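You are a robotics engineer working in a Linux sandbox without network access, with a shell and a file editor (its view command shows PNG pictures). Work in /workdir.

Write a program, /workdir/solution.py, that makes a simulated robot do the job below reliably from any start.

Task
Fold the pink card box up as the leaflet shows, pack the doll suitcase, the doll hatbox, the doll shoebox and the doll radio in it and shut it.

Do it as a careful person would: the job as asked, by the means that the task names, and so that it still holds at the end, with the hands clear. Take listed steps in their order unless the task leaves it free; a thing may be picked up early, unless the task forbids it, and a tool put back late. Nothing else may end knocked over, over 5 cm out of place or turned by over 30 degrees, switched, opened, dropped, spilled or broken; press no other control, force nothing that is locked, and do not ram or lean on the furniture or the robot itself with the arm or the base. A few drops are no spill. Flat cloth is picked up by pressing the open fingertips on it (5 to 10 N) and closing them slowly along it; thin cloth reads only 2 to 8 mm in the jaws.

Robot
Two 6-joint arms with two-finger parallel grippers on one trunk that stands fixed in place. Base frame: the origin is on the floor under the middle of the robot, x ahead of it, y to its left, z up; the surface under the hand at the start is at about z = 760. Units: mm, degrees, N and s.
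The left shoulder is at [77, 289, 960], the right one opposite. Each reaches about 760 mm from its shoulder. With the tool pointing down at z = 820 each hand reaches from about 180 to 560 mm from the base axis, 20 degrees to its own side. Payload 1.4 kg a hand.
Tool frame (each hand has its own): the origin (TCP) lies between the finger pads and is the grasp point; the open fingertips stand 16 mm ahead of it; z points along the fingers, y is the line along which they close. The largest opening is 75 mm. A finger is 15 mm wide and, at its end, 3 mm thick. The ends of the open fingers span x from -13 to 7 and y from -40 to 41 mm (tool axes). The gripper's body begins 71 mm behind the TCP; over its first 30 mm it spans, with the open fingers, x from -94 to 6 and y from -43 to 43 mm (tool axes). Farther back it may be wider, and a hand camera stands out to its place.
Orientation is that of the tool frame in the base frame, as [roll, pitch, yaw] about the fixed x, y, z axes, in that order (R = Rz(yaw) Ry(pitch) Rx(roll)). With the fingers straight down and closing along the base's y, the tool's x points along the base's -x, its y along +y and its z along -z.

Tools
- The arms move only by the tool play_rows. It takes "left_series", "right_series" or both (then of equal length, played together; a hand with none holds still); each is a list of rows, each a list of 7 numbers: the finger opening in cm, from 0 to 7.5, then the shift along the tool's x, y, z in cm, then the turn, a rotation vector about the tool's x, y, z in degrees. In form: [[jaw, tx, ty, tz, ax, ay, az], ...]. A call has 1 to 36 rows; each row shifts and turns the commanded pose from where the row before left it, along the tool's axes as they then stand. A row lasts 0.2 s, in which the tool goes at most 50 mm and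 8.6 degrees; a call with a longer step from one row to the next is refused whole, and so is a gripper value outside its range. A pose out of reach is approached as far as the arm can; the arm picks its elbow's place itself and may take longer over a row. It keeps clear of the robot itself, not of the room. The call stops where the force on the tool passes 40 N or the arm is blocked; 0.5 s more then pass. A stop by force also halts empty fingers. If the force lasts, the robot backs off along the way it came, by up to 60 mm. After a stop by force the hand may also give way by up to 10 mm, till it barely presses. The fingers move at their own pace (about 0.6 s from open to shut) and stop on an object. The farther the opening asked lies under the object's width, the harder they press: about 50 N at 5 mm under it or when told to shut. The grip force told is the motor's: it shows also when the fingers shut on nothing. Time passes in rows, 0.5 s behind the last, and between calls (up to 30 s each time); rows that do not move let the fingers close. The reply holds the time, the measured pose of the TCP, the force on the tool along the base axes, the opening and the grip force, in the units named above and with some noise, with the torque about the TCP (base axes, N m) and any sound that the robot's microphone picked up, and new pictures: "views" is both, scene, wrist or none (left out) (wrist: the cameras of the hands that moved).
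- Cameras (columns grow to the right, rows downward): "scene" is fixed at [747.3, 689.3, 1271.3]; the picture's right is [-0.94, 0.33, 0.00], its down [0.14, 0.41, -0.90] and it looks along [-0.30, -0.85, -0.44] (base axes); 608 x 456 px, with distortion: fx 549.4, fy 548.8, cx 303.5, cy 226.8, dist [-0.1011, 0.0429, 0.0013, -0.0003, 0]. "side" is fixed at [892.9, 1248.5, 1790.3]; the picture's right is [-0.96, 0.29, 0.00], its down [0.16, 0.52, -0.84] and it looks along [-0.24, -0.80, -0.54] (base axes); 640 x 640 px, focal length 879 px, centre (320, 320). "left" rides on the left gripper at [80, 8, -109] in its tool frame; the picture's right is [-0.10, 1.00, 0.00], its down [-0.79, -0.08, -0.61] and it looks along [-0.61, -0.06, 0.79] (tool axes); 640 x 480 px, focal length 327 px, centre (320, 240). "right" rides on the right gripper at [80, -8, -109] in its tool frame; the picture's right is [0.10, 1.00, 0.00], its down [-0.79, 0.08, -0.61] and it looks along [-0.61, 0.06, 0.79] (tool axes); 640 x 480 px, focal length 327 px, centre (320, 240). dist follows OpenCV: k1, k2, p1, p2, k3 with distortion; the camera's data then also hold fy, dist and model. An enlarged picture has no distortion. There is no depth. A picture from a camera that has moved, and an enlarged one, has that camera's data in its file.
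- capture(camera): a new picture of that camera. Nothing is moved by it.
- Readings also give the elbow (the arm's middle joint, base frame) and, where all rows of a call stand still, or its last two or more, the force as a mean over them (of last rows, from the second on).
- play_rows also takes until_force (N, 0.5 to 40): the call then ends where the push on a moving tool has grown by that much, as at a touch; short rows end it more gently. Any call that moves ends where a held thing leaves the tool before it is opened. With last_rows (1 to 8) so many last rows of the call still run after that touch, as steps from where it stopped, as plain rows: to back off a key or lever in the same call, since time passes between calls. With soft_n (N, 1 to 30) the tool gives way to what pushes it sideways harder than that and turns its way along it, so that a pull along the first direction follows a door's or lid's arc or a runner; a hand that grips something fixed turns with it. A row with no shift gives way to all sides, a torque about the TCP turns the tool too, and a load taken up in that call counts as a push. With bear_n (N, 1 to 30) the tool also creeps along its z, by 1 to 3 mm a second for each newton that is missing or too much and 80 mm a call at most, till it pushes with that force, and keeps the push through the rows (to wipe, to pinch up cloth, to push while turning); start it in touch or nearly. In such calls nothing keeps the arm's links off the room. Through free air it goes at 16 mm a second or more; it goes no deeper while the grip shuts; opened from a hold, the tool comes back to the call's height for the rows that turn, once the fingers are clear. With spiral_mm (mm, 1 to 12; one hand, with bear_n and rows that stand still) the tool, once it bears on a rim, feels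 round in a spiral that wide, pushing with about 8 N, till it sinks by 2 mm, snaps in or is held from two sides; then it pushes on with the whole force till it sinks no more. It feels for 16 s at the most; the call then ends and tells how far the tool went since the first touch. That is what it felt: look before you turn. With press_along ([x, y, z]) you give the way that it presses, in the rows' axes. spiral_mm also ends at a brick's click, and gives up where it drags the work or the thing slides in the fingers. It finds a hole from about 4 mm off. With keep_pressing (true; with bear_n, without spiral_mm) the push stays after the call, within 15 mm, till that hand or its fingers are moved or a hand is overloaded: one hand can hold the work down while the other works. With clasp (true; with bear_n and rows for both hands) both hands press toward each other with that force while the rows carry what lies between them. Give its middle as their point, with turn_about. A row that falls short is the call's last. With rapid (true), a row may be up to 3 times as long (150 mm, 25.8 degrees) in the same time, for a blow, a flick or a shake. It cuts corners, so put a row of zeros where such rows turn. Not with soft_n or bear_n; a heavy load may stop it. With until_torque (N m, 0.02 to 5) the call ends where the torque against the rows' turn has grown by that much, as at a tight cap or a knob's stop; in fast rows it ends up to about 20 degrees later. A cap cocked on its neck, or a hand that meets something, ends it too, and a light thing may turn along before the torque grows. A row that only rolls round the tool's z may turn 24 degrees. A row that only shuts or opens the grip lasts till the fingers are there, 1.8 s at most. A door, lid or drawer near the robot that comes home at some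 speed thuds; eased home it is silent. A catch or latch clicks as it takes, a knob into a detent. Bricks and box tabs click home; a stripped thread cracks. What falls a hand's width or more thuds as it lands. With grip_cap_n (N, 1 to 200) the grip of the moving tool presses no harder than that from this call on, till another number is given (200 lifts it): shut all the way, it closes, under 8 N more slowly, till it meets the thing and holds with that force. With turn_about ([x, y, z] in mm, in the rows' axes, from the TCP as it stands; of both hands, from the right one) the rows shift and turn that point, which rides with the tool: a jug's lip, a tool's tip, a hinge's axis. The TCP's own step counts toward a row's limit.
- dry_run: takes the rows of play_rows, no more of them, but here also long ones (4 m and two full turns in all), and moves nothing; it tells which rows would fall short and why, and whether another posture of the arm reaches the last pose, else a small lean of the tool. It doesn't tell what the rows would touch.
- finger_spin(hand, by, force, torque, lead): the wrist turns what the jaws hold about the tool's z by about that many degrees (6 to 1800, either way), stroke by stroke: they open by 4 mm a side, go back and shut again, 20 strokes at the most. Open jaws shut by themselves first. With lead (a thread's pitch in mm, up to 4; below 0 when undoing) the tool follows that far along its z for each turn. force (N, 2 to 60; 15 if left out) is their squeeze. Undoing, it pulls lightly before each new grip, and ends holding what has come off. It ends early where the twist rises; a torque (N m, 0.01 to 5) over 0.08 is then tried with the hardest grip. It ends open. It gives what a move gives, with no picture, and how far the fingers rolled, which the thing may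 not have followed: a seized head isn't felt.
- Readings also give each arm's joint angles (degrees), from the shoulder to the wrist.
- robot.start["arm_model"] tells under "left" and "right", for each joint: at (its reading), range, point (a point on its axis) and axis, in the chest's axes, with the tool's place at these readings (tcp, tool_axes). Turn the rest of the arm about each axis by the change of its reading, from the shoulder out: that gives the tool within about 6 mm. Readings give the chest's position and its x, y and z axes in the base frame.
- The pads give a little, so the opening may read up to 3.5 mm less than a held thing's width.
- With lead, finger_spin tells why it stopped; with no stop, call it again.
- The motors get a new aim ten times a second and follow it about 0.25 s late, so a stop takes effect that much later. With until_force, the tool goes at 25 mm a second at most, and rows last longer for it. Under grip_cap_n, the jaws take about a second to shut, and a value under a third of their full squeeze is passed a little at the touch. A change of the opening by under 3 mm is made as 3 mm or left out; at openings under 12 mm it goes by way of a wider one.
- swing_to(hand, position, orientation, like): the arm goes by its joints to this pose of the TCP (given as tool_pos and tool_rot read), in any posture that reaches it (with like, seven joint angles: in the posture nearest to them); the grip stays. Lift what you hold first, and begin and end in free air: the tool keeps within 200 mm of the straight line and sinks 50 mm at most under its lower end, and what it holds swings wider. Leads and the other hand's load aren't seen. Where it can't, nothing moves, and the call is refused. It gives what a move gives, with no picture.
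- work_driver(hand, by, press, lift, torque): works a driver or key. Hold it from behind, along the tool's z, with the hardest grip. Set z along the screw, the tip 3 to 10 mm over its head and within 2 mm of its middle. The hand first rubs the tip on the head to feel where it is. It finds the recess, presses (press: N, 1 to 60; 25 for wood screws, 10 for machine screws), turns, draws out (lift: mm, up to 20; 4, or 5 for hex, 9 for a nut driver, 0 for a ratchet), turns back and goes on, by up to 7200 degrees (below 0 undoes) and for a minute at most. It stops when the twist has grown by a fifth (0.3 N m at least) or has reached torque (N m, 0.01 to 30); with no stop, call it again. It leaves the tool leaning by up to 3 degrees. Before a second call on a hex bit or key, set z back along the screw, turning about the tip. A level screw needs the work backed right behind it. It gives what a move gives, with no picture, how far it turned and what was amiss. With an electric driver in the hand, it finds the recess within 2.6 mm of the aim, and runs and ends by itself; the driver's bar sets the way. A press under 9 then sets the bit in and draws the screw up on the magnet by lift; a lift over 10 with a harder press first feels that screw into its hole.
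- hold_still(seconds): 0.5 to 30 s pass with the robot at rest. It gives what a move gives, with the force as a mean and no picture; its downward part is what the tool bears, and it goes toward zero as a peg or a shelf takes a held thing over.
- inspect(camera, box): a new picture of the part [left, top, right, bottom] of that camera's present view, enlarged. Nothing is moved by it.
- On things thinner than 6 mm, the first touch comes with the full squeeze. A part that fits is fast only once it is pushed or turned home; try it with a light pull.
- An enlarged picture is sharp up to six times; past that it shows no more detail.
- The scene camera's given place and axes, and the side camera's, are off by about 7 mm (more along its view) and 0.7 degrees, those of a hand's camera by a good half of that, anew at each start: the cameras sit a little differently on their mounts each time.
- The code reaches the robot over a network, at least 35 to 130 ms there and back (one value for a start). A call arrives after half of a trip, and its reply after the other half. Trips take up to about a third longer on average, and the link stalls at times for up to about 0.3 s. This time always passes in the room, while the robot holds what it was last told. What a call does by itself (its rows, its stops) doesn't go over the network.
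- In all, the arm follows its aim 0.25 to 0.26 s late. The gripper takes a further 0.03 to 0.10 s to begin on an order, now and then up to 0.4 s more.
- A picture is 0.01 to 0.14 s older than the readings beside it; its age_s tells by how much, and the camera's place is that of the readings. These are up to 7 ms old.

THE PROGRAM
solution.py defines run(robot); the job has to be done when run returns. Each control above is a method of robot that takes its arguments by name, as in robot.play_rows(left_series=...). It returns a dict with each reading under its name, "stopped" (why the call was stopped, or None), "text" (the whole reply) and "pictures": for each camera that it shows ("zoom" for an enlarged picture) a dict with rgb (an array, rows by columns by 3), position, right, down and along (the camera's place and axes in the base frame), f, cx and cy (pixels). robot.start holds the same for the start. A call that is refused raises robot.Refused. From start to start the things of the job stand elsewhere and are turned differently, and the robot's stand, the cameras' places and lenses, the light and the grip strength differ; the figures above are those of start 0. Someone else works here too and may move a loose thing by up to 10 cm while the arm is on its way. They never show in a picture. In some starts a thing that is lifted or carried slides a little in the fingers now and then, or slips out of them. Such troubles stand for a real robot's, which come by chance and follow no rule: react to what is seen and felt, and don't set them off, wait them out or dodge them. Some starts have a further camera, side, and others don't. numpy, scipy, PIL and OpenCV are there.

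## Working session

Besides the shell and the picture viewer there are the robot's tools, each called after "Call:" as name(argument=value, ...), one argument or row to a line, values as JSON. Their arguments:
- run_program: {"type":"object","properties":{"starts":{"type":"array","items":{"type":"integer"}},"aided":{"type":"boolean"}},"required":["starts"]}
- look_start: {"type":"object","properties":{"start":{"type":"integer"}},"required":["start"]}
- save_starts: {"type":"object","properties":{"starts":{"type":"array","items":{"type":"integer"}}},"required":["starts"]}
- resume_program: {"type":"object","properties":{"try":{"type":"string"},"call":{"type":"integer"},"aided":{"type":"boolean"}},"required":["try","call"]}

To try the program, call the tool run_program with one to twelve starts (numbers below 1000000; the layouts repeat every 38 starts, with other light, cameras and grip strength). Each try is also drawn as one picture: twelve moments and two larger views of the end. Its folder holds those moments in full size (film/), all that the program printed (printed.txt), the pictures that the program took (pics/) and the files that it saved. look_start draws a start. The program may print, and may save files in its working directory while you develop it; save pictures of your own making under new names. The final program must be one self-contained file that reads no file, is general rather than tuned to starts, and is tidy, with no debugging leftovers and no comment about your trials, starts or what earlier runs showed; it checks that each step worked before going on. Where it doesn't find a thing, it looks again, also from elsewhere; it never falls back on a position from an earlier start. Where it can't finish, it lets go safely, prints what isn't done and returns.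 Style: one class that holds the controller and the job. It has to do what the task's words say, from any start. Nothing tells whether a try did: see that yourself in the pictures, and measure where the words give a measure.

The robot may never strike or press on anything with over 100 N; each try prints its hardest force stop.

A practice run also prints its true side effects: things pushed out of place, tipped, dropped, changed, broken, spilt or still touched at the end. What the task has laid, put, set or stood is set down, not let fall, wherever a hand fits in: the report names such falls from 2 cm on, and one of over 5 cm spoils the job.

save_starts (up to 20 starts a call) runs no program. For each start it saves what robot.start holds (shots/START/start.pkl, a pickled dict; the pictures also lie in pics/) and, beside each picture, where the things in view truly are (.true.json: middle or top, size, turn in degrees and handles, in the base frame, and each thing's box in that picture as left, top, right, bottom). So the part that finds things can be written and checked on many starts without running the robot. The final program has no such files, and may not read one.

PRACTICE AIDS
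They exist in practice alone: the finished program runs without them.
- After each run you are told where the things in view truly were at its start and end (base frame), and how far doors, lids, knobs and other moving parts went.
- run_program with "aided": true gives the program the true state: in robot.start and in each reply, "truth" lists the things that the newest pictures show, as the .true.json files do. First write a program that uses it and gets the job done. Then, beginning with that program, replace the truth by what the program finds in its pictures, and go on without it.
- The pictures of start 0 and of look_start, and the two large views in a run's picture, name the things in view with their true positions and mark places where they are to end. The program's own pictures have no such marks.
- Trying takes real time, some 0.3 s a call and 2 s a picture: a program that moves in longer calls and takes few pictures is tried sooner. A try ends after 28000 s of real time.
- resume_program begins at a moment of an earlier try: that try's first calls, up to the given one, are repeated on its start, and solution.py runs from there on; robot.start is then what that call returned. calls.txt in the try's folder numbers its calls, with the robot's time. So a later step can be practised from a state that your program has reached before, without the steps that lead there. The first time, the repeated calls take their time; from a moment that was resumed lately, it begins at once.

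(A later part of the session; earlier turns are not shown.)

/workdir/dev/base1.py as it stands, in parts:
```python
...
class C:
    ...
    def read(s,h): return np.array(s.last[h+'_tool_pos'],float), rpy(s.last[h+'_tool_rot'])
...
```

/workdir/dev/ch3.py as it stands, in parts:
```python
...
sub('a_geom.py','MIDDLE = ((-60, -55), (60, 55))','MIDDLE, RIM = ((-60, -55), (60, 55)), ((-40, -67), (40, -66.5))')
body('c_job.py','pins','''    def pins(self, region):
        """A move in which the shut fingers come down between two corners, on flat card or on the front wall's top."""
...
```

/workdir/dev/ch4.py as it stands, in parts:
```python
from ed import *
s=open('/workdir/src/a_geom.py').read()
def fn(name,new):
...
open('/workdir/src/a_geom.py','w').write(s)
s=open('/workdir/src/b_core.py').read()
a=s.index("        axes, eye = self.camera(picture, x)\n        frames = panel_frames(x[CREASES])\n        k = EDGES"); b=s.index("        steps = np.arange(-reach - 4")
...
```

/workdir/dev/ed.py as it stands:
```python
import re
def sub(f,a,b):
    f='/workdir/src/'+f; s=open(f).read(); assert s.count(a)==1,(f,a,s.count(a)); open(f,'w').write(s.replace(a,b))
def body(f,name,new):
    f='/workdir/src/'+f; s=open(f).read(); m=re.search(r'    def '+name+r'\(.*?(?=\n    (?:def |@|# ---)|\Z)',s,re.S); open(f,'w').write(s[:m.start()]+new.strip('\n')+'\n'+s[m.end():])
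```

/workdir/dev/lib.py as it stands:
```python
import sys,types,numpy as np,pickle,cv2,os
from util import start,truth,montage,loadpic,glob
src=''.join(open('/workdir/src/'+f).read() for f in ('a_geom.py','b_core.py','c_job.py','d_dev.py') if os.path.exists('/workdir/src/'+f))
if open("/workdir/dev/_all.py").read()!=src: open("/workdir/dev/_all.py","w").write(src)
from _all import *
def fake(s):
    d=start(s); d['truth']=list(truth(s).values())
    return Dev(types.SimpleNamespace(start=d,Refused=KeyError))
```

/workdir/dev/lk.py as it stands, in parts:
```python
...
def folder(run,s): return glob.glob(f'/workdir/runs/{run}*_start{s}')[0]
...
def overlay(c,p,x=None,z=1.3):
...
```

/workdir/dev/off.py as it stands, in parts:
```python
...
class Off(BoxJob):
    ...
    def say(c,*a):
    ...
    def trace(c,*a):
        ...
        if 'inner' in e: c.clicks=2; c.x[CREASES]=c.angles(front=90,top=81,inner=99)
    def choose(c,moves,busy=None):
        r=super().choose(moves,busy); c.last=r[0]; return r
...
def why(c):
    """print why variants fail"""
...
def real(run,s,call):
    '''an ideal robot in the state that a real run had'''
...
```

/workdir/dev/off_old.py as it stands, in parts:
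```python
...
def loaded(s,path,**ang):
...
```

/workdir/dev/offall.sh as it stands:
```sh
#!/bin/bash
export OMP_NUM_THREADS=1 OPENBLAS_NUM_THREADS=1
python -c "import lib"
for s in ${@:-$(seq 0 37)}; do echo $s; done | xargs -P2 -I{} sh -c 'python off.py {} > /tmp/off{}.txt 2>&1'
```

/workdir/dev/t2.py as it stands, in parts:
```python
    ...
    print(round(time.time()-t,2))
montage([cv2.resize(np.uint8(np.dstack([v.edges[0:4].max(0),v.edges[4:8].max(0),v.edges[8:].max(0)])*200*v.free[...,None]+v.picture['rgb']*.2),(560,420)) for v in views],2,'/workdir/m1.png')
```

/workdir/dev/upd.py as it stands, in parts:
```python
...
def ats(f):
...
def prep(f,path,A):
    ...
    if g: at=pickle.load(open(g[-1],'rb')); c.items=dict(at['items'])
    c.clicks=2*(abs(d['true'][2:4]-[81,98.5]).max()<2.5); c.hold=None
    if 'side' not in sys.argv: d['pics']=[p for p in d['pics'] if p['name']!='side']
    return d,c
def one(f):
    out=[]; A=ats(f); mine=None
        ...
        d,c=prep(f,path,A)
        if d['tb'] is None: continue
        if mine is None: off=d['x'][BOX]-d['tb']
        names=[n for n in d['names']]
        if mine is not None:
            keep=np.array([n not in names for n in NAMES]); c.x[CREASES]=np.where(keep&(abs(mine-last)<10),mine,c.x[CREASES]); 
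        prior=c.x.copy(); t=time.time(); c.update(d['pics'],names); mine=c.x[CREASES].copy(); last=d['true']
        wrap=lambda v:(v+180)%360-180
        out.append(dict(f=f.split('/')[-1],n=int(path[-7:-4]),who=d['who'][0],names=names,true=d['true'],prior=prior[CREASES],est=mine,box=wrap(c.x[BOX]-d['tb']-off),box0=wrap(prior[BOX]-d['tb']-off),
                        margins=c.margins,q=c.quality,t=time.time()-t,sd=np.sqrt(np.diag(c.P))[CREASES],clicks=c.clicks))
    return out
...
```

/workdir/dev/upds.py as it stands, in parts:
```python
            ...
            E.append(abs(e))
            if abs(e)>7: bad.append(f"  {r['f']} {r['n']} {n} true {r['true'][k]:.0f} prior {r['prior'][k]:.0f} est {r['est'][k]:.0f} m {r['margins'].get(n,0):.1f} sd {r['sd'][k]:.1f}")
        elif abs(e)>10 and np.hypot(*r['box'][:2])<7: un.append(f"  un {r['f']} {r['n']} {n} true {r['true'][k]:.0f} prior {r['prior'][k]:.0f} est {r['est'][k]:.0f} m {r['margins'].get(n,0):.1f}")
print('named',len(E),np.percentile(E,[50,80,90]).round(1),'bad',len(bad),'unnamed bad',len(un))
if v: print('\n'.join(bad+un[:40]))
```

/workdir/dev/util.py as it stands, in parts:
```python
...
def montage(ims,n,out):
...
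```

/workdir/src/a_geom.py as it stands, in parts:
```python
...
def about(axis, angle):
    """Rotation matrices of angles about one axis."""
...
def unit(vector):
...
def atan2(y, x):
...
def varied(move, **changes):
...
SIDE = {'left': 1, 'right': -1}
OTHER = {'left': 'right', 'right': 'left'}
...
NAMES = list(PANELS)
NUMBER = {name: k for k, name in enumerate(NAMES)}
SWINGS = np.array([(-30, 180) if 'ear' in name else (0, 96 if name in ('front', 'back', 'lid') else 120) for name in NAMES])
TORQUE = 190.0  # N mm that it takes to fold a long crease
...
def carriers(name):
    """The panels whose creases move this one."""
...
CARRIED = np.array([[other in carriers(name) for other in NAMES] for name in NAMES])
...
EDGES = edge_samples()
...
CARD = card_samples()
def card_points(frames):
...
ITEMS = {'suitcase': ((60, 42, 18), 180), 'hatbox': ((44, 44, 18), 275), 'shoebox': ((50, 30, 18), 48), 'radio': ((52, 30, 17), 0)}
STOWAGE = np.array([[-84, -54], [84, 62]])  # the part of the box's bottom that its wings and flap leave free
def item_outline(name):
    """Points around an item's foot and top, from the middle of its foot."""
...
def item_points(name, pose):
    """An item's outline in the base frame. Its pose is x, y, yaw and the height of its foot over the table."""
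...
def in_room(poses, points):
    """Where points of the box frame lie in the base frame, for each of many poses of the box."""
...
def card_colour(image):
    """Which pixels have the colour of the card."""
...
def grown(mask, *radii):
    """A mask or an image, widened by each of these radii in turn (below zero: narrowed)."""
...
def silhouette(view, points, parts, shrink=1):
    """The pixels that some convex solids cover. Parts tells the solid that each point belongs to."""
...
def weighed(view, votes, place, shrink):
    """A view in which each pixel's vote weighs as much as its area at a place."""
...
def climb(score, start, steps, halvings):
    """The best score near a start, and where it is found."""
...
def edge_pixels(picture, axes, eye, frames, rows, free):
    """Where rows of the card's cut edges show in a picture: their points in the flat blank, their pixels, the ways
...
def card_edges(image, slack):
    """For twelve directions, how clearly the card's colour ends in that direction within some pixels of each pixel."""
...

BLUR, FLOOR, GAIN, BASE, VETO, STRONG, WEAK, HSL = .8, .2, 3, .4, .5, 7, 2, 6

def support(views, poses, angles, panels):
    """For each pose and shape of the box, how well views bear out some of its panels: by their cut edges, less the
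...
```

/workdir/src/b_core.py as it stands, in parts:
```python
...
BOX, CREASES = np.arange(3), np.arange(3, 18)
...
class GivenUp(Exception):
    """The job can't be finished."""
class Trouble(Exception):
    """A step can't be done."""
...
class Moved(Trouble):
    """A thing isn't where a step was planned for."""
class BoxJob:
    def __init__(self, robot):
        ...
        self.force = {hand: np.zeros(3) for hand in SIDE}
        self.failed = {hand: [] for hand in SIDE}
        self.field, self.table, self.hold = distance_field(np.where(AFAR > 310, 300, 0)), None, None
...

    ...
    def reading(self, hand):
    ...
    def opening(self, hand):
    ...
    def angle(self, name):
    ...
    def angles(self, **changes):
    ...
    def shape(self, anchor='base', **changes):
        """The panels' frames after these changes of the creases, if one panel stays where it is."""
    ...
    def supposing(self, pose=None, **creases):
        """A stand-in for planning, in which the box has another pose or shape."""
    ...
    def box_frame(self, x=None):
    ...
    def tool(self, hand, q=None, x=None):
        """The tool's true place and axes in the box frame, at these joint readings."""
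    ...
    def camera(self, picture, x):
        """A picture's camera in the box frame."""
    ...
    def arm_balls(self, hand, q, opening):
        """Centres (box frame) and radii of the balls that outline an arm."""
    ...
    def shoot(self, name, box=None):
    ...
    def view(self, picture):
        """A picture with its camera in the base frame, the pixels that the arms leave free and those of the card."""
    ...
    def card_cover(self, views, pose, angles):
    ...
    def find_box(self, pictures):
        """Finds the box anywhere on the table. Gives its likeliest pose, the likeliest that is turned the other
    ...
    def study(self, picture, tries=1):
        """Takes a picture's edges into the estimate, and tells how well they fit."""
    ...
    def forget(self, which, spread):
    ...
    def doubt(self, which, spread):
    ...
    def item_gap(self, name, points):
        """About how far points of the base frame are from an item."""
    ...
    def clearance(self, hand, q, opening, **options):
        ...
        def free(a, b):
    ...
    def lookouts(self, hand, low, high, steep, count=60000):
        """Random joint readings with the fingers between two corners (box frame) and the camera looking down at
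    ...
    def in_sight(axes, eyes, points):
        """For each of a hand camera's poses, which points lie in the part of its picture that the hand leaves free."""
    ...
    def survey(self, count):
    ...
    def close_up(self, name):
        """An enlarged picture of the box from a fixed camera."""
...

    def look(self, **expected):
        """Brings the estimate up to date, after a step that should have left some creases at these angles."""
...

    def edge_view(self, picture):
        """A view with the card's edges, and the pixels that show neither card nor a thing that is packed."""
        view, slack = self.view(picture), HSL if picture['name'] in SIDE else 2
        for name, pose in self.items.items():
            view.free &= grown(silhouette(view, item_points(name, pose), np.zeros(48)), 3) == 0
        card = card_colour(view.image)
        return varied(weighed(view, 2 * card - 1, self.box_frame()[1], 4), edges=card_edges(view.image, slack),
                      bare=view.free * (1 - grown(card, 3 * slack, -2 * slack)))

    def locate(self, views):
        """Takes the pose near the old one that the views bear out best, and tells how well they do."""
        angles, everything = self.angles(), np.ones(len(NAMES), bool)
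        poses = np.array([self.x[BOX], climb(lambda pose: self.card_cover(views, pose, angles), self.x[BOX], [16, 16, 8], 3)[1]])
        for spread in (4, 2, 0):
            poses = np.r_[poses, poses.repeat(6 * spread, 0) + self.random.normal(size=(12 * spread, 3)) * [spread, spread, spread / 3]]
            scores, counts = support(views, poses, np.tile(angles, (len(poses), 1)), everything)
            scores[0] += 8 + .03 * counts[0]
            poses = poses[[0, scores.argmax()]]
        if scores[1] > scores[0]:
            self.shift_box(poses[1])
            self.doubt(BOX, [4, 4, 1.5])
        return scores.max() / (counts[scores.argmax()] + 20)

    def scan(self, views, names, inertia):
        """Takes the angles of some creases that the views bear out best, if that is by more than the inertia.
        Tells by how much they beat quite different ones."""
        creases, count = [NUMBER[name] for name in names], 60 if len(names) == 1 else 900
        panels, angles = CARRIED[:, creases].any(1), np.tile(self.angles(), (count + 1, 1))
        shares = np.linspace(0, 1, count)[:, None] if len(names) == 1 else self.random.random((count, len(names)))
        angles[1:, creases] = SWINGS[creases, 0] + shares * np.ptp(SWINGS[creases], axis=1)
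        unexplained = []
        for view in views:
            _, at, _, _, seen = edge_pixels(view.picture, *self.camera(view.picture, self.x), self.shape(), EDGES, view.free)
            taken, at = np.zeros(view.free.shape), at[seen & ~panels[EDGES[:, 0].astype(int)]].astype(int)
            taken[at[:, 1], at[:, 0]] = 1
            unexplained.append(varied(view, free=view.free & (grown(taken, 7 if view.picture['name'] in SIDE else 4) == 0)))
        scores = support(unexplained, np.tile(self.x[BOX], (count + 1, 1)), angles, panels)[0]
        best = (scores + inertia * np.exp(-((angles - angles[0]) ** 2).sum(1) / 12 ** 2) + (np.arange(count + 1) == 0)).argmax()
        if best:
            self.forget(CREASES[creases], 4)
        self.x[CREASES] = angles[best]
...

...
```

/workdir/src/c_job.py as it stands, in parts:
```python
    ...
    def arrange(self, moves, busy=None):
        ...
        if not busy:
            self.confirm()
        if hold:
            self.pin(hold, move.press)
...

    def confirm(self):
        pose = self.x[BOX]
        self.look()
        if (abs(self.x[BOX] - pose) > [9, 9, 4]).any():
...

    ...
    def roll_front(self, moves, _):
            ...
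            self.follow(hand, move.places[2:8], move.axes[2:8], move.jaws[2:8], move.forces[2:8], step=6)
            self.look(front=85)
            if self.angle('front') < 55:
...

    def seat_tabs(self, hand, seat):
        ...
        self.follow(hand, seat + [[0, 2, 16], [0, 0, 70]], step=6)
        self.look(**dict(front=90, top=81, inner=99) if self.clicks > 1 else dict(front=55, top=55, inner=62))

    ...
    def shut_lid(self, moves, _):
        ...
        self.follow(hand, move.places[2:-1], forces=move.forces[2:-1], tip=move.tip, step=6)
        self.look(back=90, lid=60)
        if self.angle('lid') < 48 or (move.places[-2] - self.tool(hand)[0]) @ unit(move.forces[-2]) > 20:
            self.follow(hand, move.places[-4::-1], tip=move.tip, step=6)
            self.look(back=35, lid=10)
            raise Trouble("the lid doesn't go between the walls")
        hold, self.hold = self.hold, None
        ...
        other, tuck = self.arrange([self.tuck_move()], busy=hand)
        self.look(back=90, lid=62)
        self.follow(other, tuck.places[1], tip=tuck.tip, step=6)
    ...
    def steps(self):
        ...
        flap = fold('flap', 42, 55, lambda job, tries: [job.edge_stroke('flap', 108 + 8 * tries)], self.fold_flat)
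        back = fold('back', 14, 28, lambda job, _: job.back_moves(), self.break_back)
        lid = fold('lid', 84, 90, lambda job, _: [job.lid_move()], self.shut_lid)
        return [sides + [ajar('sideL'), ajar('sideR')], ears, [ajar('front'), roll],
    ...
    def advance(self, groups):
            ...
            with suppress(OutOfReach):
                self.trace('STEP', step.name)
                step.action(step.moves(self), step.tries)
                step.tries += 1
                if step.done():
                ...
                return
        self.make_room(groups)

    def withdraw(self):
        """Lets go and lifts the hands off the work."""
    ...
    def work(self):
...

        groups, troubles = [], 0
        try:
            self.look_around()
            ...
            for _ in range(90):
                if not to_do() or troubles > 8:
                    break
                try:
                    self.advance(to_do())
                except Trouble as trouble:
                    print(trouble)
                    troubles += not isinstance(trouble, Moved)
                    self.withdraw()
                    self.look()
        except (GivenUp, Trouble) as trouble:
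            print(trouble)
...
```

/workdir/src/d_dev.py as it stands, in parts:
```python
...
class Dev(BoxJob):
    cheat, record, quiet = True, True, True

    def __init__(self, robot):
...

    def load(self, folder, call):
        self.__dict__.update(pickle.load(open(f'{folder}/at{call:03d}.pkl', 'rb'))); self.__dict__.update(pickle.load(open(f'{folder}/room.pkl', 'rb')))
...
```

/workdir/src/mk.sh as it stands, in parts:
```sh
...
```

```bash
cd /workdir/runs; for s in 25 3 33 9; do tail -2 072_start$s/printed.txt | cut -c1-200; ls 072_start$s/pics | wc -l; done; grep -o "^ *[0-9]* . [a-z_]* .*t=[0-9]*/[0-9]*" 072_start25/log.txt | sed 's/tip.*t=/ /' | awk 'NR%22==1' | tr '\n' ';'; echo; for r in 069_start34 070_start34; do tail -1 $r/printed.txt; done; head -c 600 072_start25/calls.txt
```

```text
not done: suitcase, hatbox, shoebox, radio, lid
t=1368 real 2463 cpu 128
552
not done: radio, lid
t=1384 real 2513 cpu 190
658
not done: wingR, back, suitcase, hatbox, shoebox, radio, lid
t=715 real 1323 cpu 72
320
not done: tabs, wingL, wingR, flap, back, suitcase, hatbox, shoebox, radio, lid
t=694 real 1190 cpu 74
280
 74 r pin  139/202;136 r break_crease  205/349;216 r fold_ear  308/549;318 r let_go  447/809;411 r let_go  572/1049;487 l break_crease  659/1203;563 l fold_flat  740/1348;621 l fold_flat  786/1449;727 l unpin  940/1734;821 l set_down  1054/1895;899 l lead  1146/2079;
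t=1057 real 1031 cpu 40
t=1358 real 1387 cpu 101
1 1.7 s dry_run
2 3.9 s play_rows
3 4.0 s dry_run
4 6.9 s play_rows
5 7.0 s dry_run
6 8.8 s play_rows
7 9.1 s dry_run
8 15.9 s play_rows
9 16.0 s capture
10 16.2 s dry_run
11 18.0 s play_rows
12 18.1 s capture
13 18.2 s dry_run
14 20.7 s play_rows
15 20.8 s capture
16 20.9 s dry_run
17 23.8 s play_rows
18 23.9 s capture
19 24.1 s dry_run
20 29.1 s play_rows
21 29.2 s dry_run
22 32.4 s play_rows
23 32.5 s capture
24 32.7 s dry_run
25 36.1 s play_rows
26 36.2 s capture
27 36.4 s dry_run
28 39.6 s play_rows
29 39.7 s capture
30 39.9 s dry_run
31 44.1 s play_rows
32 44.4 s dry_run
33 50.6 s play_r
```

```bash
cd /workdir/dev; cat > ev.py <<'E'
"""ev.py RUN START LOOK crease : evidence and scan curves"""
from upd import *
f=folder(sys.argv[1],sys.argv[2]); d,c=prep(f,f'{f}/look{int(sys.argv[3]):03d}.pkl',ats(f)); n=sys.argv[4]; c.x[CREASES]=d['true']
views=[c.edge_view(p) for p in d['pics']]; A=np.linspace(*SWINGS[NUMBER[n]],25); ang=np.tile(c.x[CREASES],(len(A),1)); ang[:,NUMBER[n]]=A
print('true',c.angle(n)); print(A.round().astype(int))
for v in views: print(support([v],np.tile(c.x[BOX],(len(A),1)),ang,CARRIED[:,NUMBER[n]])[0].round().astype(int))
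W=1320//len(views); S=(W,W*3//4)
montage([cv2.resize(overlay(c,v.picture,z=W/v.image.shape[1]),S) for v in views]+[cv2.resize(np.uint8(np.dstack([v.edges[0:4].max(0),v.edges[4:8].max(0),v.edges[8:].max(0)])*200*v.free[...,None]+50*v.bare[...,None]),S) for v in views],len(views),'/workdir/m1.png')
E
python ev.py 072 25 33 wingL
```

```text
true 96.9
[  0   5  10  15  20  25  30  35  40  45  50  55  60  65  70  75  80  85  90  95 100 105 110 115 120]
[-2 -2 -2 -2 -3 -3 -3  0  4  5  7  7  6  6  6  7  8 10 11 13 13 13 10  3  0]
[0 0 0 0 0 0 0 0 0 0 0 0 0 0 0 0 0 0 0 0 0 0 0 0 0]
[-6 -6 -5 -6 -5 -5 -4 -2 -1  0  0  0 -5 -5 -5 -1  4 -7 -8 -8 -8 -7  0  0  0]
```

View /workdir/m1.png

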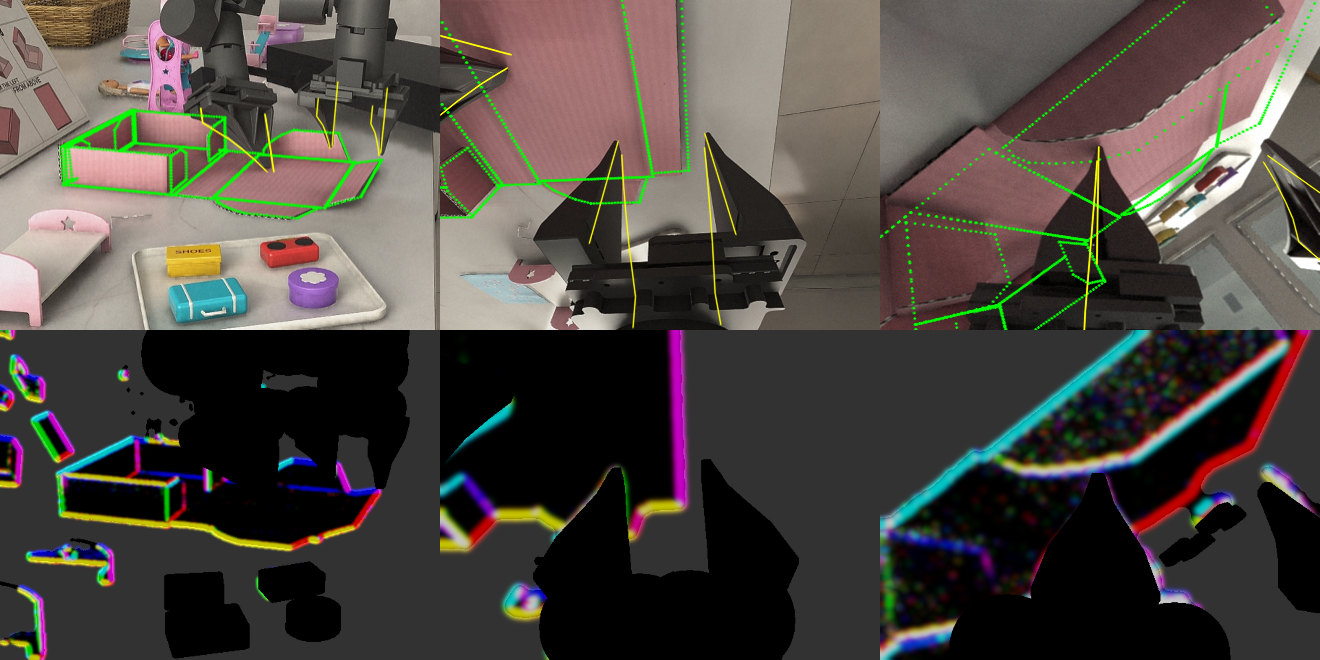

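```bash
cd /workdir/dev; python - <<'E'
from ed import *
sub('b_core.py','''        view, slack = self.view(picture), HSL if picture['name'] in SIDE else 2
''','''        view = self.view(picture)
        distance = np.percentile(np.linalg.norm(card_points(self.shape()) - self.camera(picture, self.x)[1], axis=1), 15)
        slack = round((HSL if picture['name'] in SIDE else FSL) * picture['f'] / distance)
''')
sub('b_core.py','edges=card_edges(view.image, slack),','edges=card_edges(view.image, slack), slack=slack,')
sub('b_core.py',"7 if view.picture['name'] in SIDE else 4","view.slack + 2")
sub('a_geom.py','WEAK, HSL = .8, .2, 3, .4, .5, 7, 2, 6','WEAK, HSL, FSL = .8, .2, 3, .4, .5, 7, 2, 3, 1.6')
sub('a_geom.py','(-30, 180) if','(-45, 175) if')
s=open('upd.py').read()
s=s.replace("    return d,c\n","""    def loaded(p):
        if p['name'] not in SIDE: return False
        z=c.tool(p['name'],p['joints'][p['name']])[0][2]; return z<25 or (p['openings'][p['name']]<1.5 and d['who'][0]=='shut_lid')
    d['pics']=[p for p in d['pics'] if not loaded(p)]
    return d,c
""")
s=s.replace("        if d['tb'] is None: continue\n","        if d['tb'] is None or d['true'][[8,9,12,13]].min()<-30 and d['who'][0]=='fold_flat' and d['true'][[7,11]].max()>100: continue\n        if '072_start34' in f and int(path[-7:-4])>22: break\n")
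s=s.replace("        if mine is not None:\n","        if c.clicks and 'inner' in names: c.x[CREASES]=c.angles(front=90,top=81,inner=99); mine=last=d['true']\n        if mine is not None:\n")
open('upd.py','w').write(s)
E
time python upd.py RUNS='"072"'; python upds.py v | grep -v "top true\|inner true" | cut -c1-90
```

```text
194 time 0.84
box err pct [1.7 3.3 3.7] >7: 2 moved 15 quality good [0.4 0.4 0.5 0.5]
  BOX 072_start9 26 seat_tabs [-5. 13. -0.] [-15.  12. -11.] 0.08
  BOX 072_start9 28 seat_tabs [ 14. -11.   1.] [-5. 11. -3.] 0.16
named 104 [ 1.1  8.5 22.7] bad 23 unnamed bad 17
  072_start25 8 rearL true -2 prior 90 est -19 m 0.8 sd 3.9
  072_start3 8 rearL true -3 prior 90 est -12 m 0.6 sd 3.5
  072_start3 10 rearR true 5 prior 90 est -6 m 2.1 sd 2.7
  072_start3 12 earL true 96 prior 90 est 133 m 2.9 sd 3.4
  072_start3 16 rearL true 79 prior 90 est 90 m -0.6 sd 3.9
  072_start9 26 front true 28 prior 90 est 87 m 20.2 sd 2.0
  072_start9 28 front true 23 prior 90 est 70 m 9.3 sd 3.8
  un 072_start3 12 sideL true 84 prior 92 est 96 m 5.8
  un 072_start3 35 rearL true 79 prior 79 est 68 m 8.9
  un 072_start33 3 earL true -42 prior 4 est 4 m -8.0
  un 072_start34 7 rearR true -43 prior 1 est 1 m -7.3
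  un 072_start34 19 front true 51 prior 7 est 99 m 12.8
  un 072_start9 1 rearR true 0 prior -0 est 10 m 14.6
  un 072_start9 3 earL true -42 prior 0 est 0 m -7.1
  un 072_start9 8 earR true -43 prior 0 est 0 m 0.0
  un 072_start9 16 sideR true 89 prior 83 est 104 m 11.9
  un 072_start9 16 earR true 152 prior -43 est 175 m 0.6
  un 072_start9 19 wingL true 0 prior 2 est 16 m 8.3
  un 072_start9 22 wingL true 0 prior 2 est 18 m -0.1
  un 072_start9 23 front true 52 prior 90 est 96 m 2.6
real	1m36.519s
user	2m46.780s
sys	0m1.389s
```

```bash
cd /workdir/dev; python - <<'E'
from ed import *
s=open('/workdir/src/b_core.py').read()
s=s[:s.index('    def look(self, **expected):')]+'''    def edge_view(self, picture):
        """A view with the card's edges, and the pixels that show neither card nor an item."""
        view = self.view(picture)
        distance = np.percentile(np.linalg.norm(card_points(self.shape()) - self.camera(picture, self.x)[1], axis=1), 15)
        slack, card = round((HSL if picture['name'] in SIDE else FSL) * picture['f'] / distance), card_colour(view.image)
        for name, pose in self.items.items():
            view.free &= card | (grown(silhouette(view, item_points(name, pose), np.zeros(48)), 3) == 0)
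        return varied(weighed(view, 2 * card - 1, self.box_frame()[1], 4), edges=card_edges(view.image, slack), slack=slack,
                      bare=view.free * (1 - grown(card, 3 * slack, -2 * slack)))

    def locate(self, views, panels):
        """Takes the pose near the old one at which the views bear out some panels best, and tells how well they do."""
        angles = self.angles()
        poses = np.array([self.x[BOX], climb(lambda pose: self.card_cover(views, pose, angles), self.x[BOX], [16, 16, 8], 3)[1]])
        for spread in (4, 2):
            poses = np.r_[poses, poses.repeat(6 * spread, 0) + self.random.normal(size=(12 * spread, 3)) * [spread, spread, spread / 3]]
            scores, counts = support(views, poses, np.tile(angles, (len(poses), 1)), panels)
            best = (scores + (8 + .03 * counts[0]) * (np.arange(len(poses)) == 0)).argmax()
            poses = poses[[0, scores.argmax()]]
        if best:
            self.shift_box(poses[1])
            self.doubt(BOX, [4, 4, 1.5])
        return scores[best] / (counts[best] + 20)

    def scan(self, views, names, inertia):
        """Takes the angles of some creases that the views bear out best, if that is by more than the inertia.
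        Tells by how much they beat quite different ones."""
        creases, unexplained = [NUMBER[name] for name in names], []
        panels, (least, most), old = CARRIED[:, creases].any(1), SWINGS[creases].T, self.angles()
        for view in views:
            _, at, _, _, seen = edge_pixels(view.picture, *self.camera(view.picture, self.x), self.shape(), EDGES, view.free)
            taken, at = np.zeros(view.free.shape), at[seen & ~panels[EDGES[:, 0].astype(int)]].astype(int)
            taken[at[:, 1], at[:, 0]] = 1
            unexplained.append(varied(view, free=view.free & (grown(taken, view.slack + 2) == 0)))
        tried, scores = np.zeros((0, len(NAMES))), np.zeros(0)
        for spread in (0, 7, 3) if len(names) > 1 else (0,):
            if spread:
                angles = tried[np.argsort(-scores)[:20]].repeat(15, 0)
                angles[:, creases] = np.clip(angles[:, creases] + self.random.normal(0, spread, (300, len(names))), least, most)
            else:
                shares = np.array(list(product(np.linspace(0, 1, (60, 24, 10)[len(names) - 1]), repeat=len(names))))
                angles = np.tile(old, (len(shares) + 1, 1))
                angles[1:, creases] = least + shares * (most - least)
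            tried = np.r_[tried, angles]
            scores = np.r_[scores, support(unexplained, np.tile(self.x[BOX], (len(angles), 1)), angles, panels)[0]]
        best = (scores + inertia * np.exp(-((tried - old) ** 2).sum(1) / 12 ** 2) + (np.arange(len(tried)) == 0)).argmax()
        if best:
            self.forget(CREASES[creases], 4)
        self.x[CREASES] = tried[best]
        return scores[best] - scores[abs(tried - tried[best]).max(1) > 20].max()

    def update(self, pictures, names, others):
        """Fits the box's pose and the named creases to pictures, and other creases that clearly differ. Tells how
        well the pictures bear out the whole, and which of the named creases they leave in doubt."""
        views, creases = [self.edge_view(picture) for picture in pictures], [NUMBER[name] for name in names]
        self.doubt(BOX, [1, 1, .4])
        self.doubt(CREASES[[NUMBER[name] for name in others]], 1)
        self.forget(CREASES[creases], 4)
        self.locate(views, ~CARRIED[:, creases].any(1))
        if len(names) > 1:
            self.scan(views, names, WEAK)
        margins = self.margins = {name: self.scan(views, [name], WEAK if name in names else STRONG) for name in NAMES if name in (*names, *others)}
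        quality = self.quality = self.locate(views, CARRIED[:, 0] | True)
        for picture in pictures:
            self.study(picture)
        return quality, [name for name, k in zip(names, CREASES[creases]) if margins[name] < 5 or self.P[k, k] > 2 ** 2]

    def snapshots(self):
        """Pictures from the fixed cameras, and from the hands that press on nothing."""
        return [self.close_up(name) for name in self.fixed] + [self.shoot(hand) for hand in SIDE if np.linalg.norm(self.force[hand]) < 3]

    def vantage(self, names, pictures):
        """A picture from a new place, where a free hand sees best how some creases stand."""
        panels = CARRIED[:, [NUMBER[name] for name in names]].any(1)
        rows, best = EDGES[panels[EDGES[:, 0].astype(int)]], (0,)
        points = card_points(self.shape())[panels[CARD[:, 0].astype(int)]]
        points = points[::len(points) // 8 + 1]
        for picture in {picture['name']: picture for picture in pictures if picture['name'] in SIDE}.values():
            hand, other = picture['name'], OTHER[picture['name']]
            q, axes, eyes = self.lookouts(hand, points.mean(0) + [-200, -200, 90], points.mean(0) + [200, 200, 220], 30)
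            centres, radii = self.arm_balls(other, self.reading(other), self.opening(other))
            rays = unit(points - eyes[:, None])[:, :, None]
            hidden = (np.linalg.norm(np.cross(centres[radii > 0] - eyes[:, None, None], rays), axis=-1) < radii[radii > 0] + 10).any(-1)
            merit = (self.in_sight(axes, eyes, points) & ~hidden).mean(1) ** 2 * np.exp(-np.linalg.norm(q - self.reading(hand), axis=1) / 200)
            for old in pictures:
                merit *= 1 - np.exp(-((eyes - self.camera(old, self.x)[1]) ** 2).sum(1) / 80 ** 2)
            keep = np.argsort(-merit)[:100]
            keep = keep[self.clearance(hand, q[keep], self.jaw[hand]) > 25]
            (_, at, _, across, seen), (_, moved, *_) = (
                edge_pixels(picture, axes[keep], eyes[keep], self.shape(**{name: self.angle(name) + step for name in names}), rows,
                            np.ones(picture['rgb'].shape[:2], bool)) for step in (0, 1))
            merit = merit[keep] * (seen * np.minimum(abs(((moved - at) * across).sum(-1)), 1.2)).sum(1)
            if merit.max(initial=0) > best[0]:
                best = merit.max(), hand, q[keep[merit.argmax()]]
        if not best[0]:
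            self.unpin()
            return self.survey(1)
        self.bring({best[1]: (best[2], self.jaw[best[1]])})
        return [self.shoot(best[1])]

    def glance(self, **expected):
        """Brings the box's pose and some creases up to date, with the hands where they are."""
        self.x[CREASES] = self.angles(**expected)
        if self.update(self.snapshots(), list(expected), [])[0] < .25:
            raise Moved("the box doesn't look as it should")

    def look(self, **expected):
        """Brings the estimate up to date, after a step that should have left some creases at these angles. Where
        the pictures leave a doubt, more are taken from elsewhere."""
        self.x[CREASES] = self.angles(**expected)
        fast = ('front', 'top', 'inner', 'earL', 'earR', 'sideL', 'sideR') * (self.clicks > 1)
        names, others = [name for name in expected if name not in fast], [name for name in NAMES[1:] if name not in fast]
        pictures, before = self.snapshots(), self.supposing()
        for count in range(4):
            self.x, self.P, self.items = before.x.copy(), before.P.copy(), dict(before.items)
            if count == 3 and quality < .25:
                self.shift_box(self.find_box(pictures)[0][0])
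                self.forget(BOX, [6, 6, 2])
            quality, doubtful = self.update(pictures, names, others)
            if quality > .25 and (not doubtful or count > 1):
                return
            if quality > .25:
                pictures += self.vantage(doubtful, pictures)
            elif count < 3:
                self.unpin()
                pictures += self.survey(1 + count)
        raise Trouble("the box isn't to be made out")
'''
open('/workdir/src/b_core.py','w').write(s)
sub('c_job.py','''        pose = self.x[BOX]
        self.look()''','''        pose = self.x[BOX]
        self.glance()''')
sub('c_job.py','self.look(front=85)','self.glance(front=85)')
sub('c_job.py','self.look(back=90, lid=60)','self.glance(back=90, lid=60)')
sub('c_job.py','self.look(back=90, lid=62)','self.glance()')
sub('c_job.py','''            self.look(back=35, lid=10)
''','')
sub('c_job.py','dict(front=90, top=81, inner=99) if self.clicks > 1','dict(front=90, top=81, inner=99, earL=90, earR=90, sideL=91, sideR=91) if self.clicks > 1')
s=open('upd.py').read()
s=s.replace("c.update(d['pics'],names);","fast=('front','top','inner','earL','earR','sideL','sideR')*(c.clicks>1); names=[n for n in names if n not in fast]; _,db=c.update(d['pics'],names,[] if d['who'][0]=='confirm' else [n for n in NAMES[1:] if n not in fast]);").replace("margins=c.margins,","margins=c.margins,db=db,")
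open('upd.py','w').write(s)
s=open('upds.py').read()
s=s.replace("            if abs(e)>7: bad","            DB.append(n in r['db'])\n            if abs(e)>7 and n not in r['db'] and r['q']>.25: bad").replace("E=[];","E=[];DB=[];").replace("'bad',len(bad)","'doubtful',sum(DB),'sure but bad',len(bad)")
open('upds.py','w').write(s)
E
time python upd.py; python upds.py v | cut -c1-90
```

```text
194 time 0.84
box err pct [1.7 3.3 3.7] >7: 2 moved 15 quality good [0.4 0.4 0.5 0.5]
  BOX 072_start9 26 seat_tabs [-5. 13. -0.] [-15.  12. -11.] 0.08
  BOX 072_start9 28 seat_tabs [ 14. -11.   1.] [-5. 11. -3.] 0.16multiprocessing.pool.RemoteTraceback: 
"""
Traceback (most recent call last):
  File "/workdir/dev/upd.py", line 33, in one
    prior=c.x.copy(); t=time.time(); fast=('front','top','inner','earL','earR','sideL','sideR')*(c.clicks>1); names=[n for n in names if n not in fast]; _,db=c.update(d['pics'],names,[] if d['who'][0]=='confirm' else [n for n in NAMES[1:] if n not in fast]); mine=c.x[CREASES].copy(); last=d['true']
                                          ~~~~~~~~~~~~~~~~~~~~~~~~~~~~~~~~~~~~~~~~~~~~~~~~~~~~~^^~~~~~~~~~~~
TypeError: can't multiply sequence by non-int of type 'numpy.bool'
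"""

The above exception was the direct cause of the following exception:

Traceback (most recent call last):
  File "/workdir/dev/upd.py", line 40, in <module>
    with Pool(2) as p: R=sum(p.map(one,F,1),[])
                             ~~~~~^^^^^^^^^
TypeError: can't multiply sequence by non-int of type 'numpy.bool'

real	0m0.933s
user	0m1.123s
sys	0m0.188s
Traceback (most recent call last):
  File "/workdir/dev/upds.py", line 14, in <module>
    DB.append(n in r['db'])
                   ~^^^^^^
KeyError: 'db'
```

```bash
cd /workdir/dev; sed -i "s/c.clicks=2\*(abs(d\['true'\]\[2:4\]-\[81,98.5\]).max()<2.5)/c.clicks=2*int(abs(d['true'][2:4]-[81,98.5]).max()<2.5)/" upd.py; time python upd.py; python upds.py v | cut -c1-90
```

```text
525 time 0.79
box err pct [1.3 3.  4.1] >7: 13 moved 38 quality good [-0.1  0.3  0.4  0.5]
  BOX 060_start25 22 work [  8. -16.   1.] [ 79. -60.  -1.] -0.95
  BOX 060_start25 23 arrange [ 73. -81.  -3.] [20.  3.  1.] -0.77
  BOX 060_start25 24 arrange [20.  0. 56.] [ 99. -27. 140.] -0.67
  BOX 060_start25 25 arrange [-3. -4.  0.] [-64. -35.  41.] -2.65
  BOX 060_start25 26 press_tabs [-5. -6.  0.] [ -6. -17.   3.] -2.6
  BOX 060_start25 27 arrange [ 4. -4.  0.] [-59. -38.  52.] -2.85
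  BOX 060_start25 28 press_tabs [ 5. -5.  0.] [-39. -51. -48.] -0.92
  BOX 060_start25 29 arrange [ 1. -2.  0.] [-31. -18.  13.] -1.93
  BOX 060_start25 30 press_tabs [ 5. -7.  0.] [-37. -42.  46.] -2.91
  BOX 060_start25 31 arrange [-5. -4.  0.] [ -0. -13.   0.] -2.58
  BOX 060_start25 32 press_tabs [-6. -5.  0.] [-52. -28.  34.] -1.75
  BOX 060_start34 14 fold_ear [-1.  0.  0.] [ -4. -11.   2.] 0.32
  BOX 072_start9 26 seat_tabs [-5. 13. -0.] [-15.  10. -12.] 0.04
named 211 [ 1.1  7.3 27.3] doubtful 81 sure but bad 7 unnamed bad 42
  060_start33 22 top true 70 prior 78 est 100 m 35.8 sd 1.8
  060_start33 24 top true 70 prior 89 est 99 m 28.8 sd 1.8
  060_start33 26 top true 71 prior 89 est 100 m 31.8 sd 1.7
  060_start33 28 top true 71 prior 89 est 101 m 31.1 sd 1.6
  060_start33 30 top true 72 prior 89 est 101 m 32.8 sd 1.7
  060_start34 12 earL true 168 prior 90 est 152 m 6.5 sd 1.1
  060_start34 14 earR true 169 prior 90 est 156 m 8.3 sd 1.5
  un 060_start25 5 earR true -42 prior 1 est 1 m -6.2
  un 060_start33 3 earL true -42 prior -0 est 41 m 0.0
  un 060_start33 6 rearR true -18 prior -0 est -0 m -4.6
  un 060_start33 23 top true 70 prior 70 est 99 m 26.8
  un 060_start33 25 top true 70 prior 70 est 100 m 24.1
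  un 060_start33 27 top true 71 prior 71 est 99 m 27.7
  un 060_start33 29 top true 71 prior 71 est 101 m 24.6
  un 060_start34 11 rearR true 93 prior 90 est 78 m 2.1
  un 060_start34 16 rearL true 55 prior 95 est 95 m -5.6
  un 060_start34 18 rearL true 55 prior 55 est 67 m -1.6
  un 060_start34 19 front true 52 prior 86 est 98 m 3.7
  un 060_start34 19 top true 56 prior 80 est 80 m 2.6
  un 060_start34 19 inner true 2 prior 3 est 116 m 28.7
  un 060_start34 21 top true 58 prior 85 est 84 m 31.1
  un 060_start34 23 front true 41 prior 56 est 93 m 3.1
  un 060_start34 23 top true 60 prior 91 est 91 m 5.0
  un 060_start34 23 inner true 4 prior -0 est 122 m 14.9
  un 060_start9 4 earL true -42 prior 0 est 0 m -7.8
  un 064_start0 15 earR true -43 prior -0 est -0 m -5.3
  un 064_start25 8 sideL true 91 prior 81 est 81 m 14.5
  un 064_start3 2 sideL true 19 prior -0 est 30 m 11.3
  un 064_start33 3 earL true -41 prior 0 est -0 m -7.7
  un 064_start34 13 earR true -39 prior 0 est 0 m -4.3
  un 064_start34 13 rearR true -35 prior 1 est 1 m -7.5
  un 064_start34 19 front true 0 prior 0 est 62 m 1.8
  un 064_start34 19 earR true -39 prior -39 est 63 m 2.4
  un 064_start34 20 earL true 54 prior 95 est 95 m 0.0
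  un 072_start3 22 earL true 54 prior 95 est 95 m -6.8
  un 072_start33 3 earL true -42 prior -0 est -0 m -7.9
  un 072_start34 7 rearR true -43 prior 0 est 0 m -7.3
  un 072_start34 19 front true 51 prior 6 est 99 m 17.3
  un 072_start34 19 top true 54 prior 1 est 88 m 4.4
  un 072_start34 19 inner true 26 prior 1 est 1 m -3.5
  un 072_start9 3 earL true -42 prior 0 est -0 m -7.1
  un 072_start9 8 earR true -43 prior 0 est 0 m 0.0
  un 072_start9 16 sideR true 89 prior 83 est 104 m 11.9
  un 072_start9 16 earR true 152 prior -43 est 175 m 0.6
  un 072_start9 17 earR true 96 prior 152 est 152 m 0.0
  un 072_start9 22 wingL true 0 prior 3 est 18 m -0.2
  un 072_start9 23 front true 52 prior 90 est 90 m 0.0
real	3m49.342s
user	7m8.382s
sys	0m1.169s
```

```bash
cd /workdir/dev; python - <<'E'
from ed import *
sub('b_core.py','''        margins = self.margins = {name: self.scan(views, [name], WEAK if name in names else STRONG) for name in NAMES if name in (*names, *others)}''',
'''        margins = self.margins = {name: self.scan(views, [name], WEAK if {*names} & {*carriers(name)} else STRONG) for name in NAMES if name in (*names, *others)}''')
sub('b_core.py','''    def glance(self, **expected):
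        """Brings the box's pose and some creases up to date, with the hands where they are."""
        self.x[CREASES] = self.angles(**expected)
        if self.update(self.snapshots(), list(expected), [])[0] < .25:''','''    def glance(self, *others, **expected):
        """Brings the box's pose and some creases up to date, with the hands where they are."""
        self.x[CREASES] = self.angles(**expected)
        if self.update(self.snapshots(), list(expected), others)[0] < .25:''')
sub('b_core.py','''        names, others =''','''        fast += ('rearL', 'rearR', 'wingL', 'wingR', 'flap') * any(map(self.packed, self.items))
        names, others =''')
body('c_job.py','confirm','''    def confirm(self, *names):
        """Makes sure that the box and these of its creases are still as they were when a move was planned."""
        pose, angles = self.x[BOX], self.angles()
        self.glance(*names)
        if (abs(self.x[BOX] - pose) > [9, 9, 4]).any() or abs(self.angles() - angles).max() > 12:
            raise Moved('the box has moved')
''')
sub('c_job.py','''            self.confirm()
        if hold:''','''            self.confirm(*[move.name] if hasattr(move, 'name') else [])
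        if hold:''')
sub('c_job.py',"lambda job, _: [job.lid_move()], self.shut_lid)","lambda job, _: [job.lid_move()], self.shut_lid, back=90)")
sub('c_job.py',"job.back_moves(), self.break_back)","job.back_moves(), self.break_back, lid=2)")
sub('c_job.py','''                self.trace('STEP', step.name)
''','''                self.trace('STEP', step.name)
                self.unsure = list(step.after)
''')
sub('c_job.py','''        self.make_room(groups)

''','''        self.unsure = []
        self.make_room(groups)

''')
sub('c_job.py','''        groups, troubles = [], 0
''','''        groups, troubles, upset = [], 0, False
''')
sub('c_job.py','''                if not to_do() or troubles > 8:
                    break
                try:
                    self.advance(to_do())
                except Trouble as trouble:
                    print(trouble)
                    troubles += not isinstance(trouble, Moved)
                    self.withdraw()
                    self.look()
''','''                try:
                    if upset:
                        self.withdraw()
                        self.look(**{name: self.angle(name) for name in self.unsure})
                        upset = False
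                    if not to_do():
                        break
                    self.advance(to_do())
                except Trouble as trouble:
                    print(trouble)
                    troubles, upset = troubles + (.3 if isinstance(trouble, Moved) else 1), True
                    if troubles > 10:
                        raise GivenUp('too much goes wrong') from trouble
''')
sub('b_core.py',"self.failed = {hand: [] for hand in SIDE}","self.failed, self.unsure = {hand: [] for hand in SIDE}, []")
body('d_dev.py','update','''    def update(self, pictures, names, others):
        self.looks += 1
        if self.record:
            pickle.dump(dict(x=self.x, P=self.P, names=names, others=others, items=self.items, clicks=self.clicks, pics=[slim(p) for p in pictures], true=self.true_angles(), tb=self.tb() if '' in self.tr else None, white=self.white,
                             who=[f.function for f in inspect.stack()[2:4]], calls=self.calls), open(f'look{self.looks:03d}.pkl', 'wb'))
        if not hasattr(self, 'tb0') and '' in self.tr: self.tb0 = self.x[BOX] - self.tb()
        quality, doubtful = super().update(pictures, names, others)
        wrong = [f'{n}:{a:.0f}/{b:.0f}' for n, a, b in zip(NAMES, self.angles(), self.true_angles()) if abs(a - b) > 4 or n in names]
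        self.say(f'   look {self.looks} n{len(pictures)} q{100 * quality:.0f}', doubtful or '', 'off', (self.x[BOX] - self.tb() - self.tb0 + 180) % 360 - 180 if '' in self.tr else self.x[BOX], *wrong, self.ta())
        return quality, doubtful
''')
s=open('/workdir/src/d_dev.py').read()
s=s.replace("    cheat, record, quiet = True, True, True\n","    record, quiet = True, True\n")
s=s.replace("    def load(self","""    def vantage(self, names, pictures):
        self.say('   vantage', names); return super().vantage(names, pictures)

    def load(self""")
open('/workdir/src/d_dev.py','w').write(s)
s=open('off.py').read()
s=s.replace("    def choose(c,moves","    def glance(c,*a,**e): c.x[CREASES]=c.angles(**e)\n    def choose(c,moves"); open('off.py','w').write(s)
E
cat > t1.py <<'E'
from off import *
c=real('072',3,1110); why(c)
for n in c.items: a,f=c.item_frame(n); print(n,f.round(),round(atan2(a[1,0],a[0,0])),c.packed(n))
m=c.pack_moves('radio'); print([(len(x.merit),hasattr(x,'anywhere'),len(np.unique(x.foot,axis=0))) for x in m])
try: print(c.choose(m)[0])
except Exception as e: print(e)
E
python t1.py
```

```text
suitcase [ 54. -19.   4.] -91 True
hatbox [-36. -16.   4.] 178 True
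shoebox [-37.  36.   4.] -154 True
radio [  20. -290.    4.] -110 False
  opt left 60 reach 3512 / 4000 best [5.1]
  opt right 60 reach 307 / 4000 best [2.4]
  opt left 60 reach 1274 / 4000 best [4.4]
  opt right 0 reach 0 / 4000 best []
     room per key [-36. -30.]
[(1500, False, 54), (1500, False, 54), (1500, False, 54)]
  opt left 0 reach 4 / 1500 best []
     key 1 {'sideR': (-3.1, 0.0), 'rearR': (-1.2, 0.0), 'suitcase': (0.4, 0.0)}
  opt right 0 reach 706 / 1500 best []
     key 1 {'rearR': (22.1, 0.08), 'suitcase': (6.0, 0.28)}
  opt left 0 reach 0 / 1500 best []
     room per key [-4.  6.]
no pose of the arms reaches the place
```

```bash
cd /workdir/dev; python - <<'E'
from ed import *
body('c_job.py','pack_moves','''    def pack_moves(self, name, count=6000):
        """Moves that set an item down in a free corner of the box or, failing that, on one that is packed."""
        packed = [other for other in self.items if other != name and self.packed(other)]
        feet = np.c_[self.random.uniform(*STOWAGE + [[15], [-15]], (count, 2)), np.full(count, 3.5)]
        for k, other in enumerate(packed):
            feet[k:60:len(packed)] = self.item_frame(other)[1] + (ITEMS[other][0][2] + 1) * Z
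        yaws = 90 * self.random.integers(4, size=count) + self.random.normal(0, 12 if name != 'hatbox' else 45, count)
        points, stacked = item_outline(name) @ about(Z, -yaws) + feet[:, None], feet[:, 2] > 10
        walls = np.minimum(points[..., :2] - STOWAGE[0], STOWAGE[1] - points[..., :2]).min(1)
        others = np.min([self.item_gap(other, in_room(self.x[None, BOX], points)[0]).min(1) for other in self.items if other != name], 0)
        good = (walls.min(1) > 0) & (others > np.where(stacked, 0, 5)) & (feet[:, 2] < 28)
        merit = .3 * np.minimum(others, 14) - (.4 - .1 * len(packed)) * abs(walls - 5).sum(1) - 14 * stacked
        return self.lays(name, 45, feet[good], yaws[good], merit[good], touch=packed) or self.fetch_moves(name)
''')
E
python t1.py | tail -8; cat >> t1.py <<'E'
del c.options
for i in range(4):
    r=c.choose(c.pack_moves('radio')); print(r[0],r[1].foot,r[1].yaw)
E
python t1.py | tail -4;  timeout 400 ./offall.sh 3 0; for s in 3 0; do cut -c1-150 /tmp/off$s.txt | grep -v " ok " | tail -9; done
```

```text
  opt left 60 reach 1274 / 4000 best [4.4]
  opt right 0 reach 0 / 4000 best []
     room per key [-36. -30.]
[(1500, False, 102), (1500, False, 102), (1500, False, 102)]
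  opt left 24 reach 74 / 1500 best [1.3]
  opt right 24 reach 710 / 1500 best [3.]
  opt left 18 reach 56 / 1500 best [-7.5]
right
left [45.6 38.8  3.5] -17.75618446085599
left [43.4 39.5  3.5] -18.017484782569724
left [16.3 32.   3.5] 251.72033658983392
left [ 53.6 -18.9  22.5] 280.9732325319637
  slide from [ 504. -202.  -94.] to [ 394.8 -128.3  226. ] in 7 real 20
  slide from [ 394.8 -128.3  226. ] to [ 412.3 -331.   346. ] in 12 real 42
  slide from [ 412.3 -331.   346. ] to [ 501.1 -321.4  376. ] in 3 real 66
  slide from [ 501.1 -321.4  376. ] to [ 411.3 -106.3  536. ] in 16 real 84
  carried suitcase right t=689 real 86
  carried hatbox right t=721 real 86
  carried shoebox right t=748 real 87
  carried radio left t=777 real 87
the box is folded, packed and shut
== layout 0 [ 411. -192. -137.]
  slide from [ 411. -192. -137.] to [374.8 -90.4 203. ] in 5 real 17
  slide from [374.8 -90.4 203. ] to [ 529.9 -273.8  403. ] in 16 real 32
  slide from [ 529.9 -273.8  403. ] to [ 347.  -153.1  553. ] in 15 real 47
  carried suitcase right t=696 real 49
  carried hatbox left t=725 real 49
  carried shoebox left t=750 real 49
  carried radio left t=775 real 49
the box is folded, packed and shut
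```

```bash
cd /workdir/src; cat e19.py; ./mk.sh e19.py
```

```text
def run(robot):
    Dev(robot).go()
```

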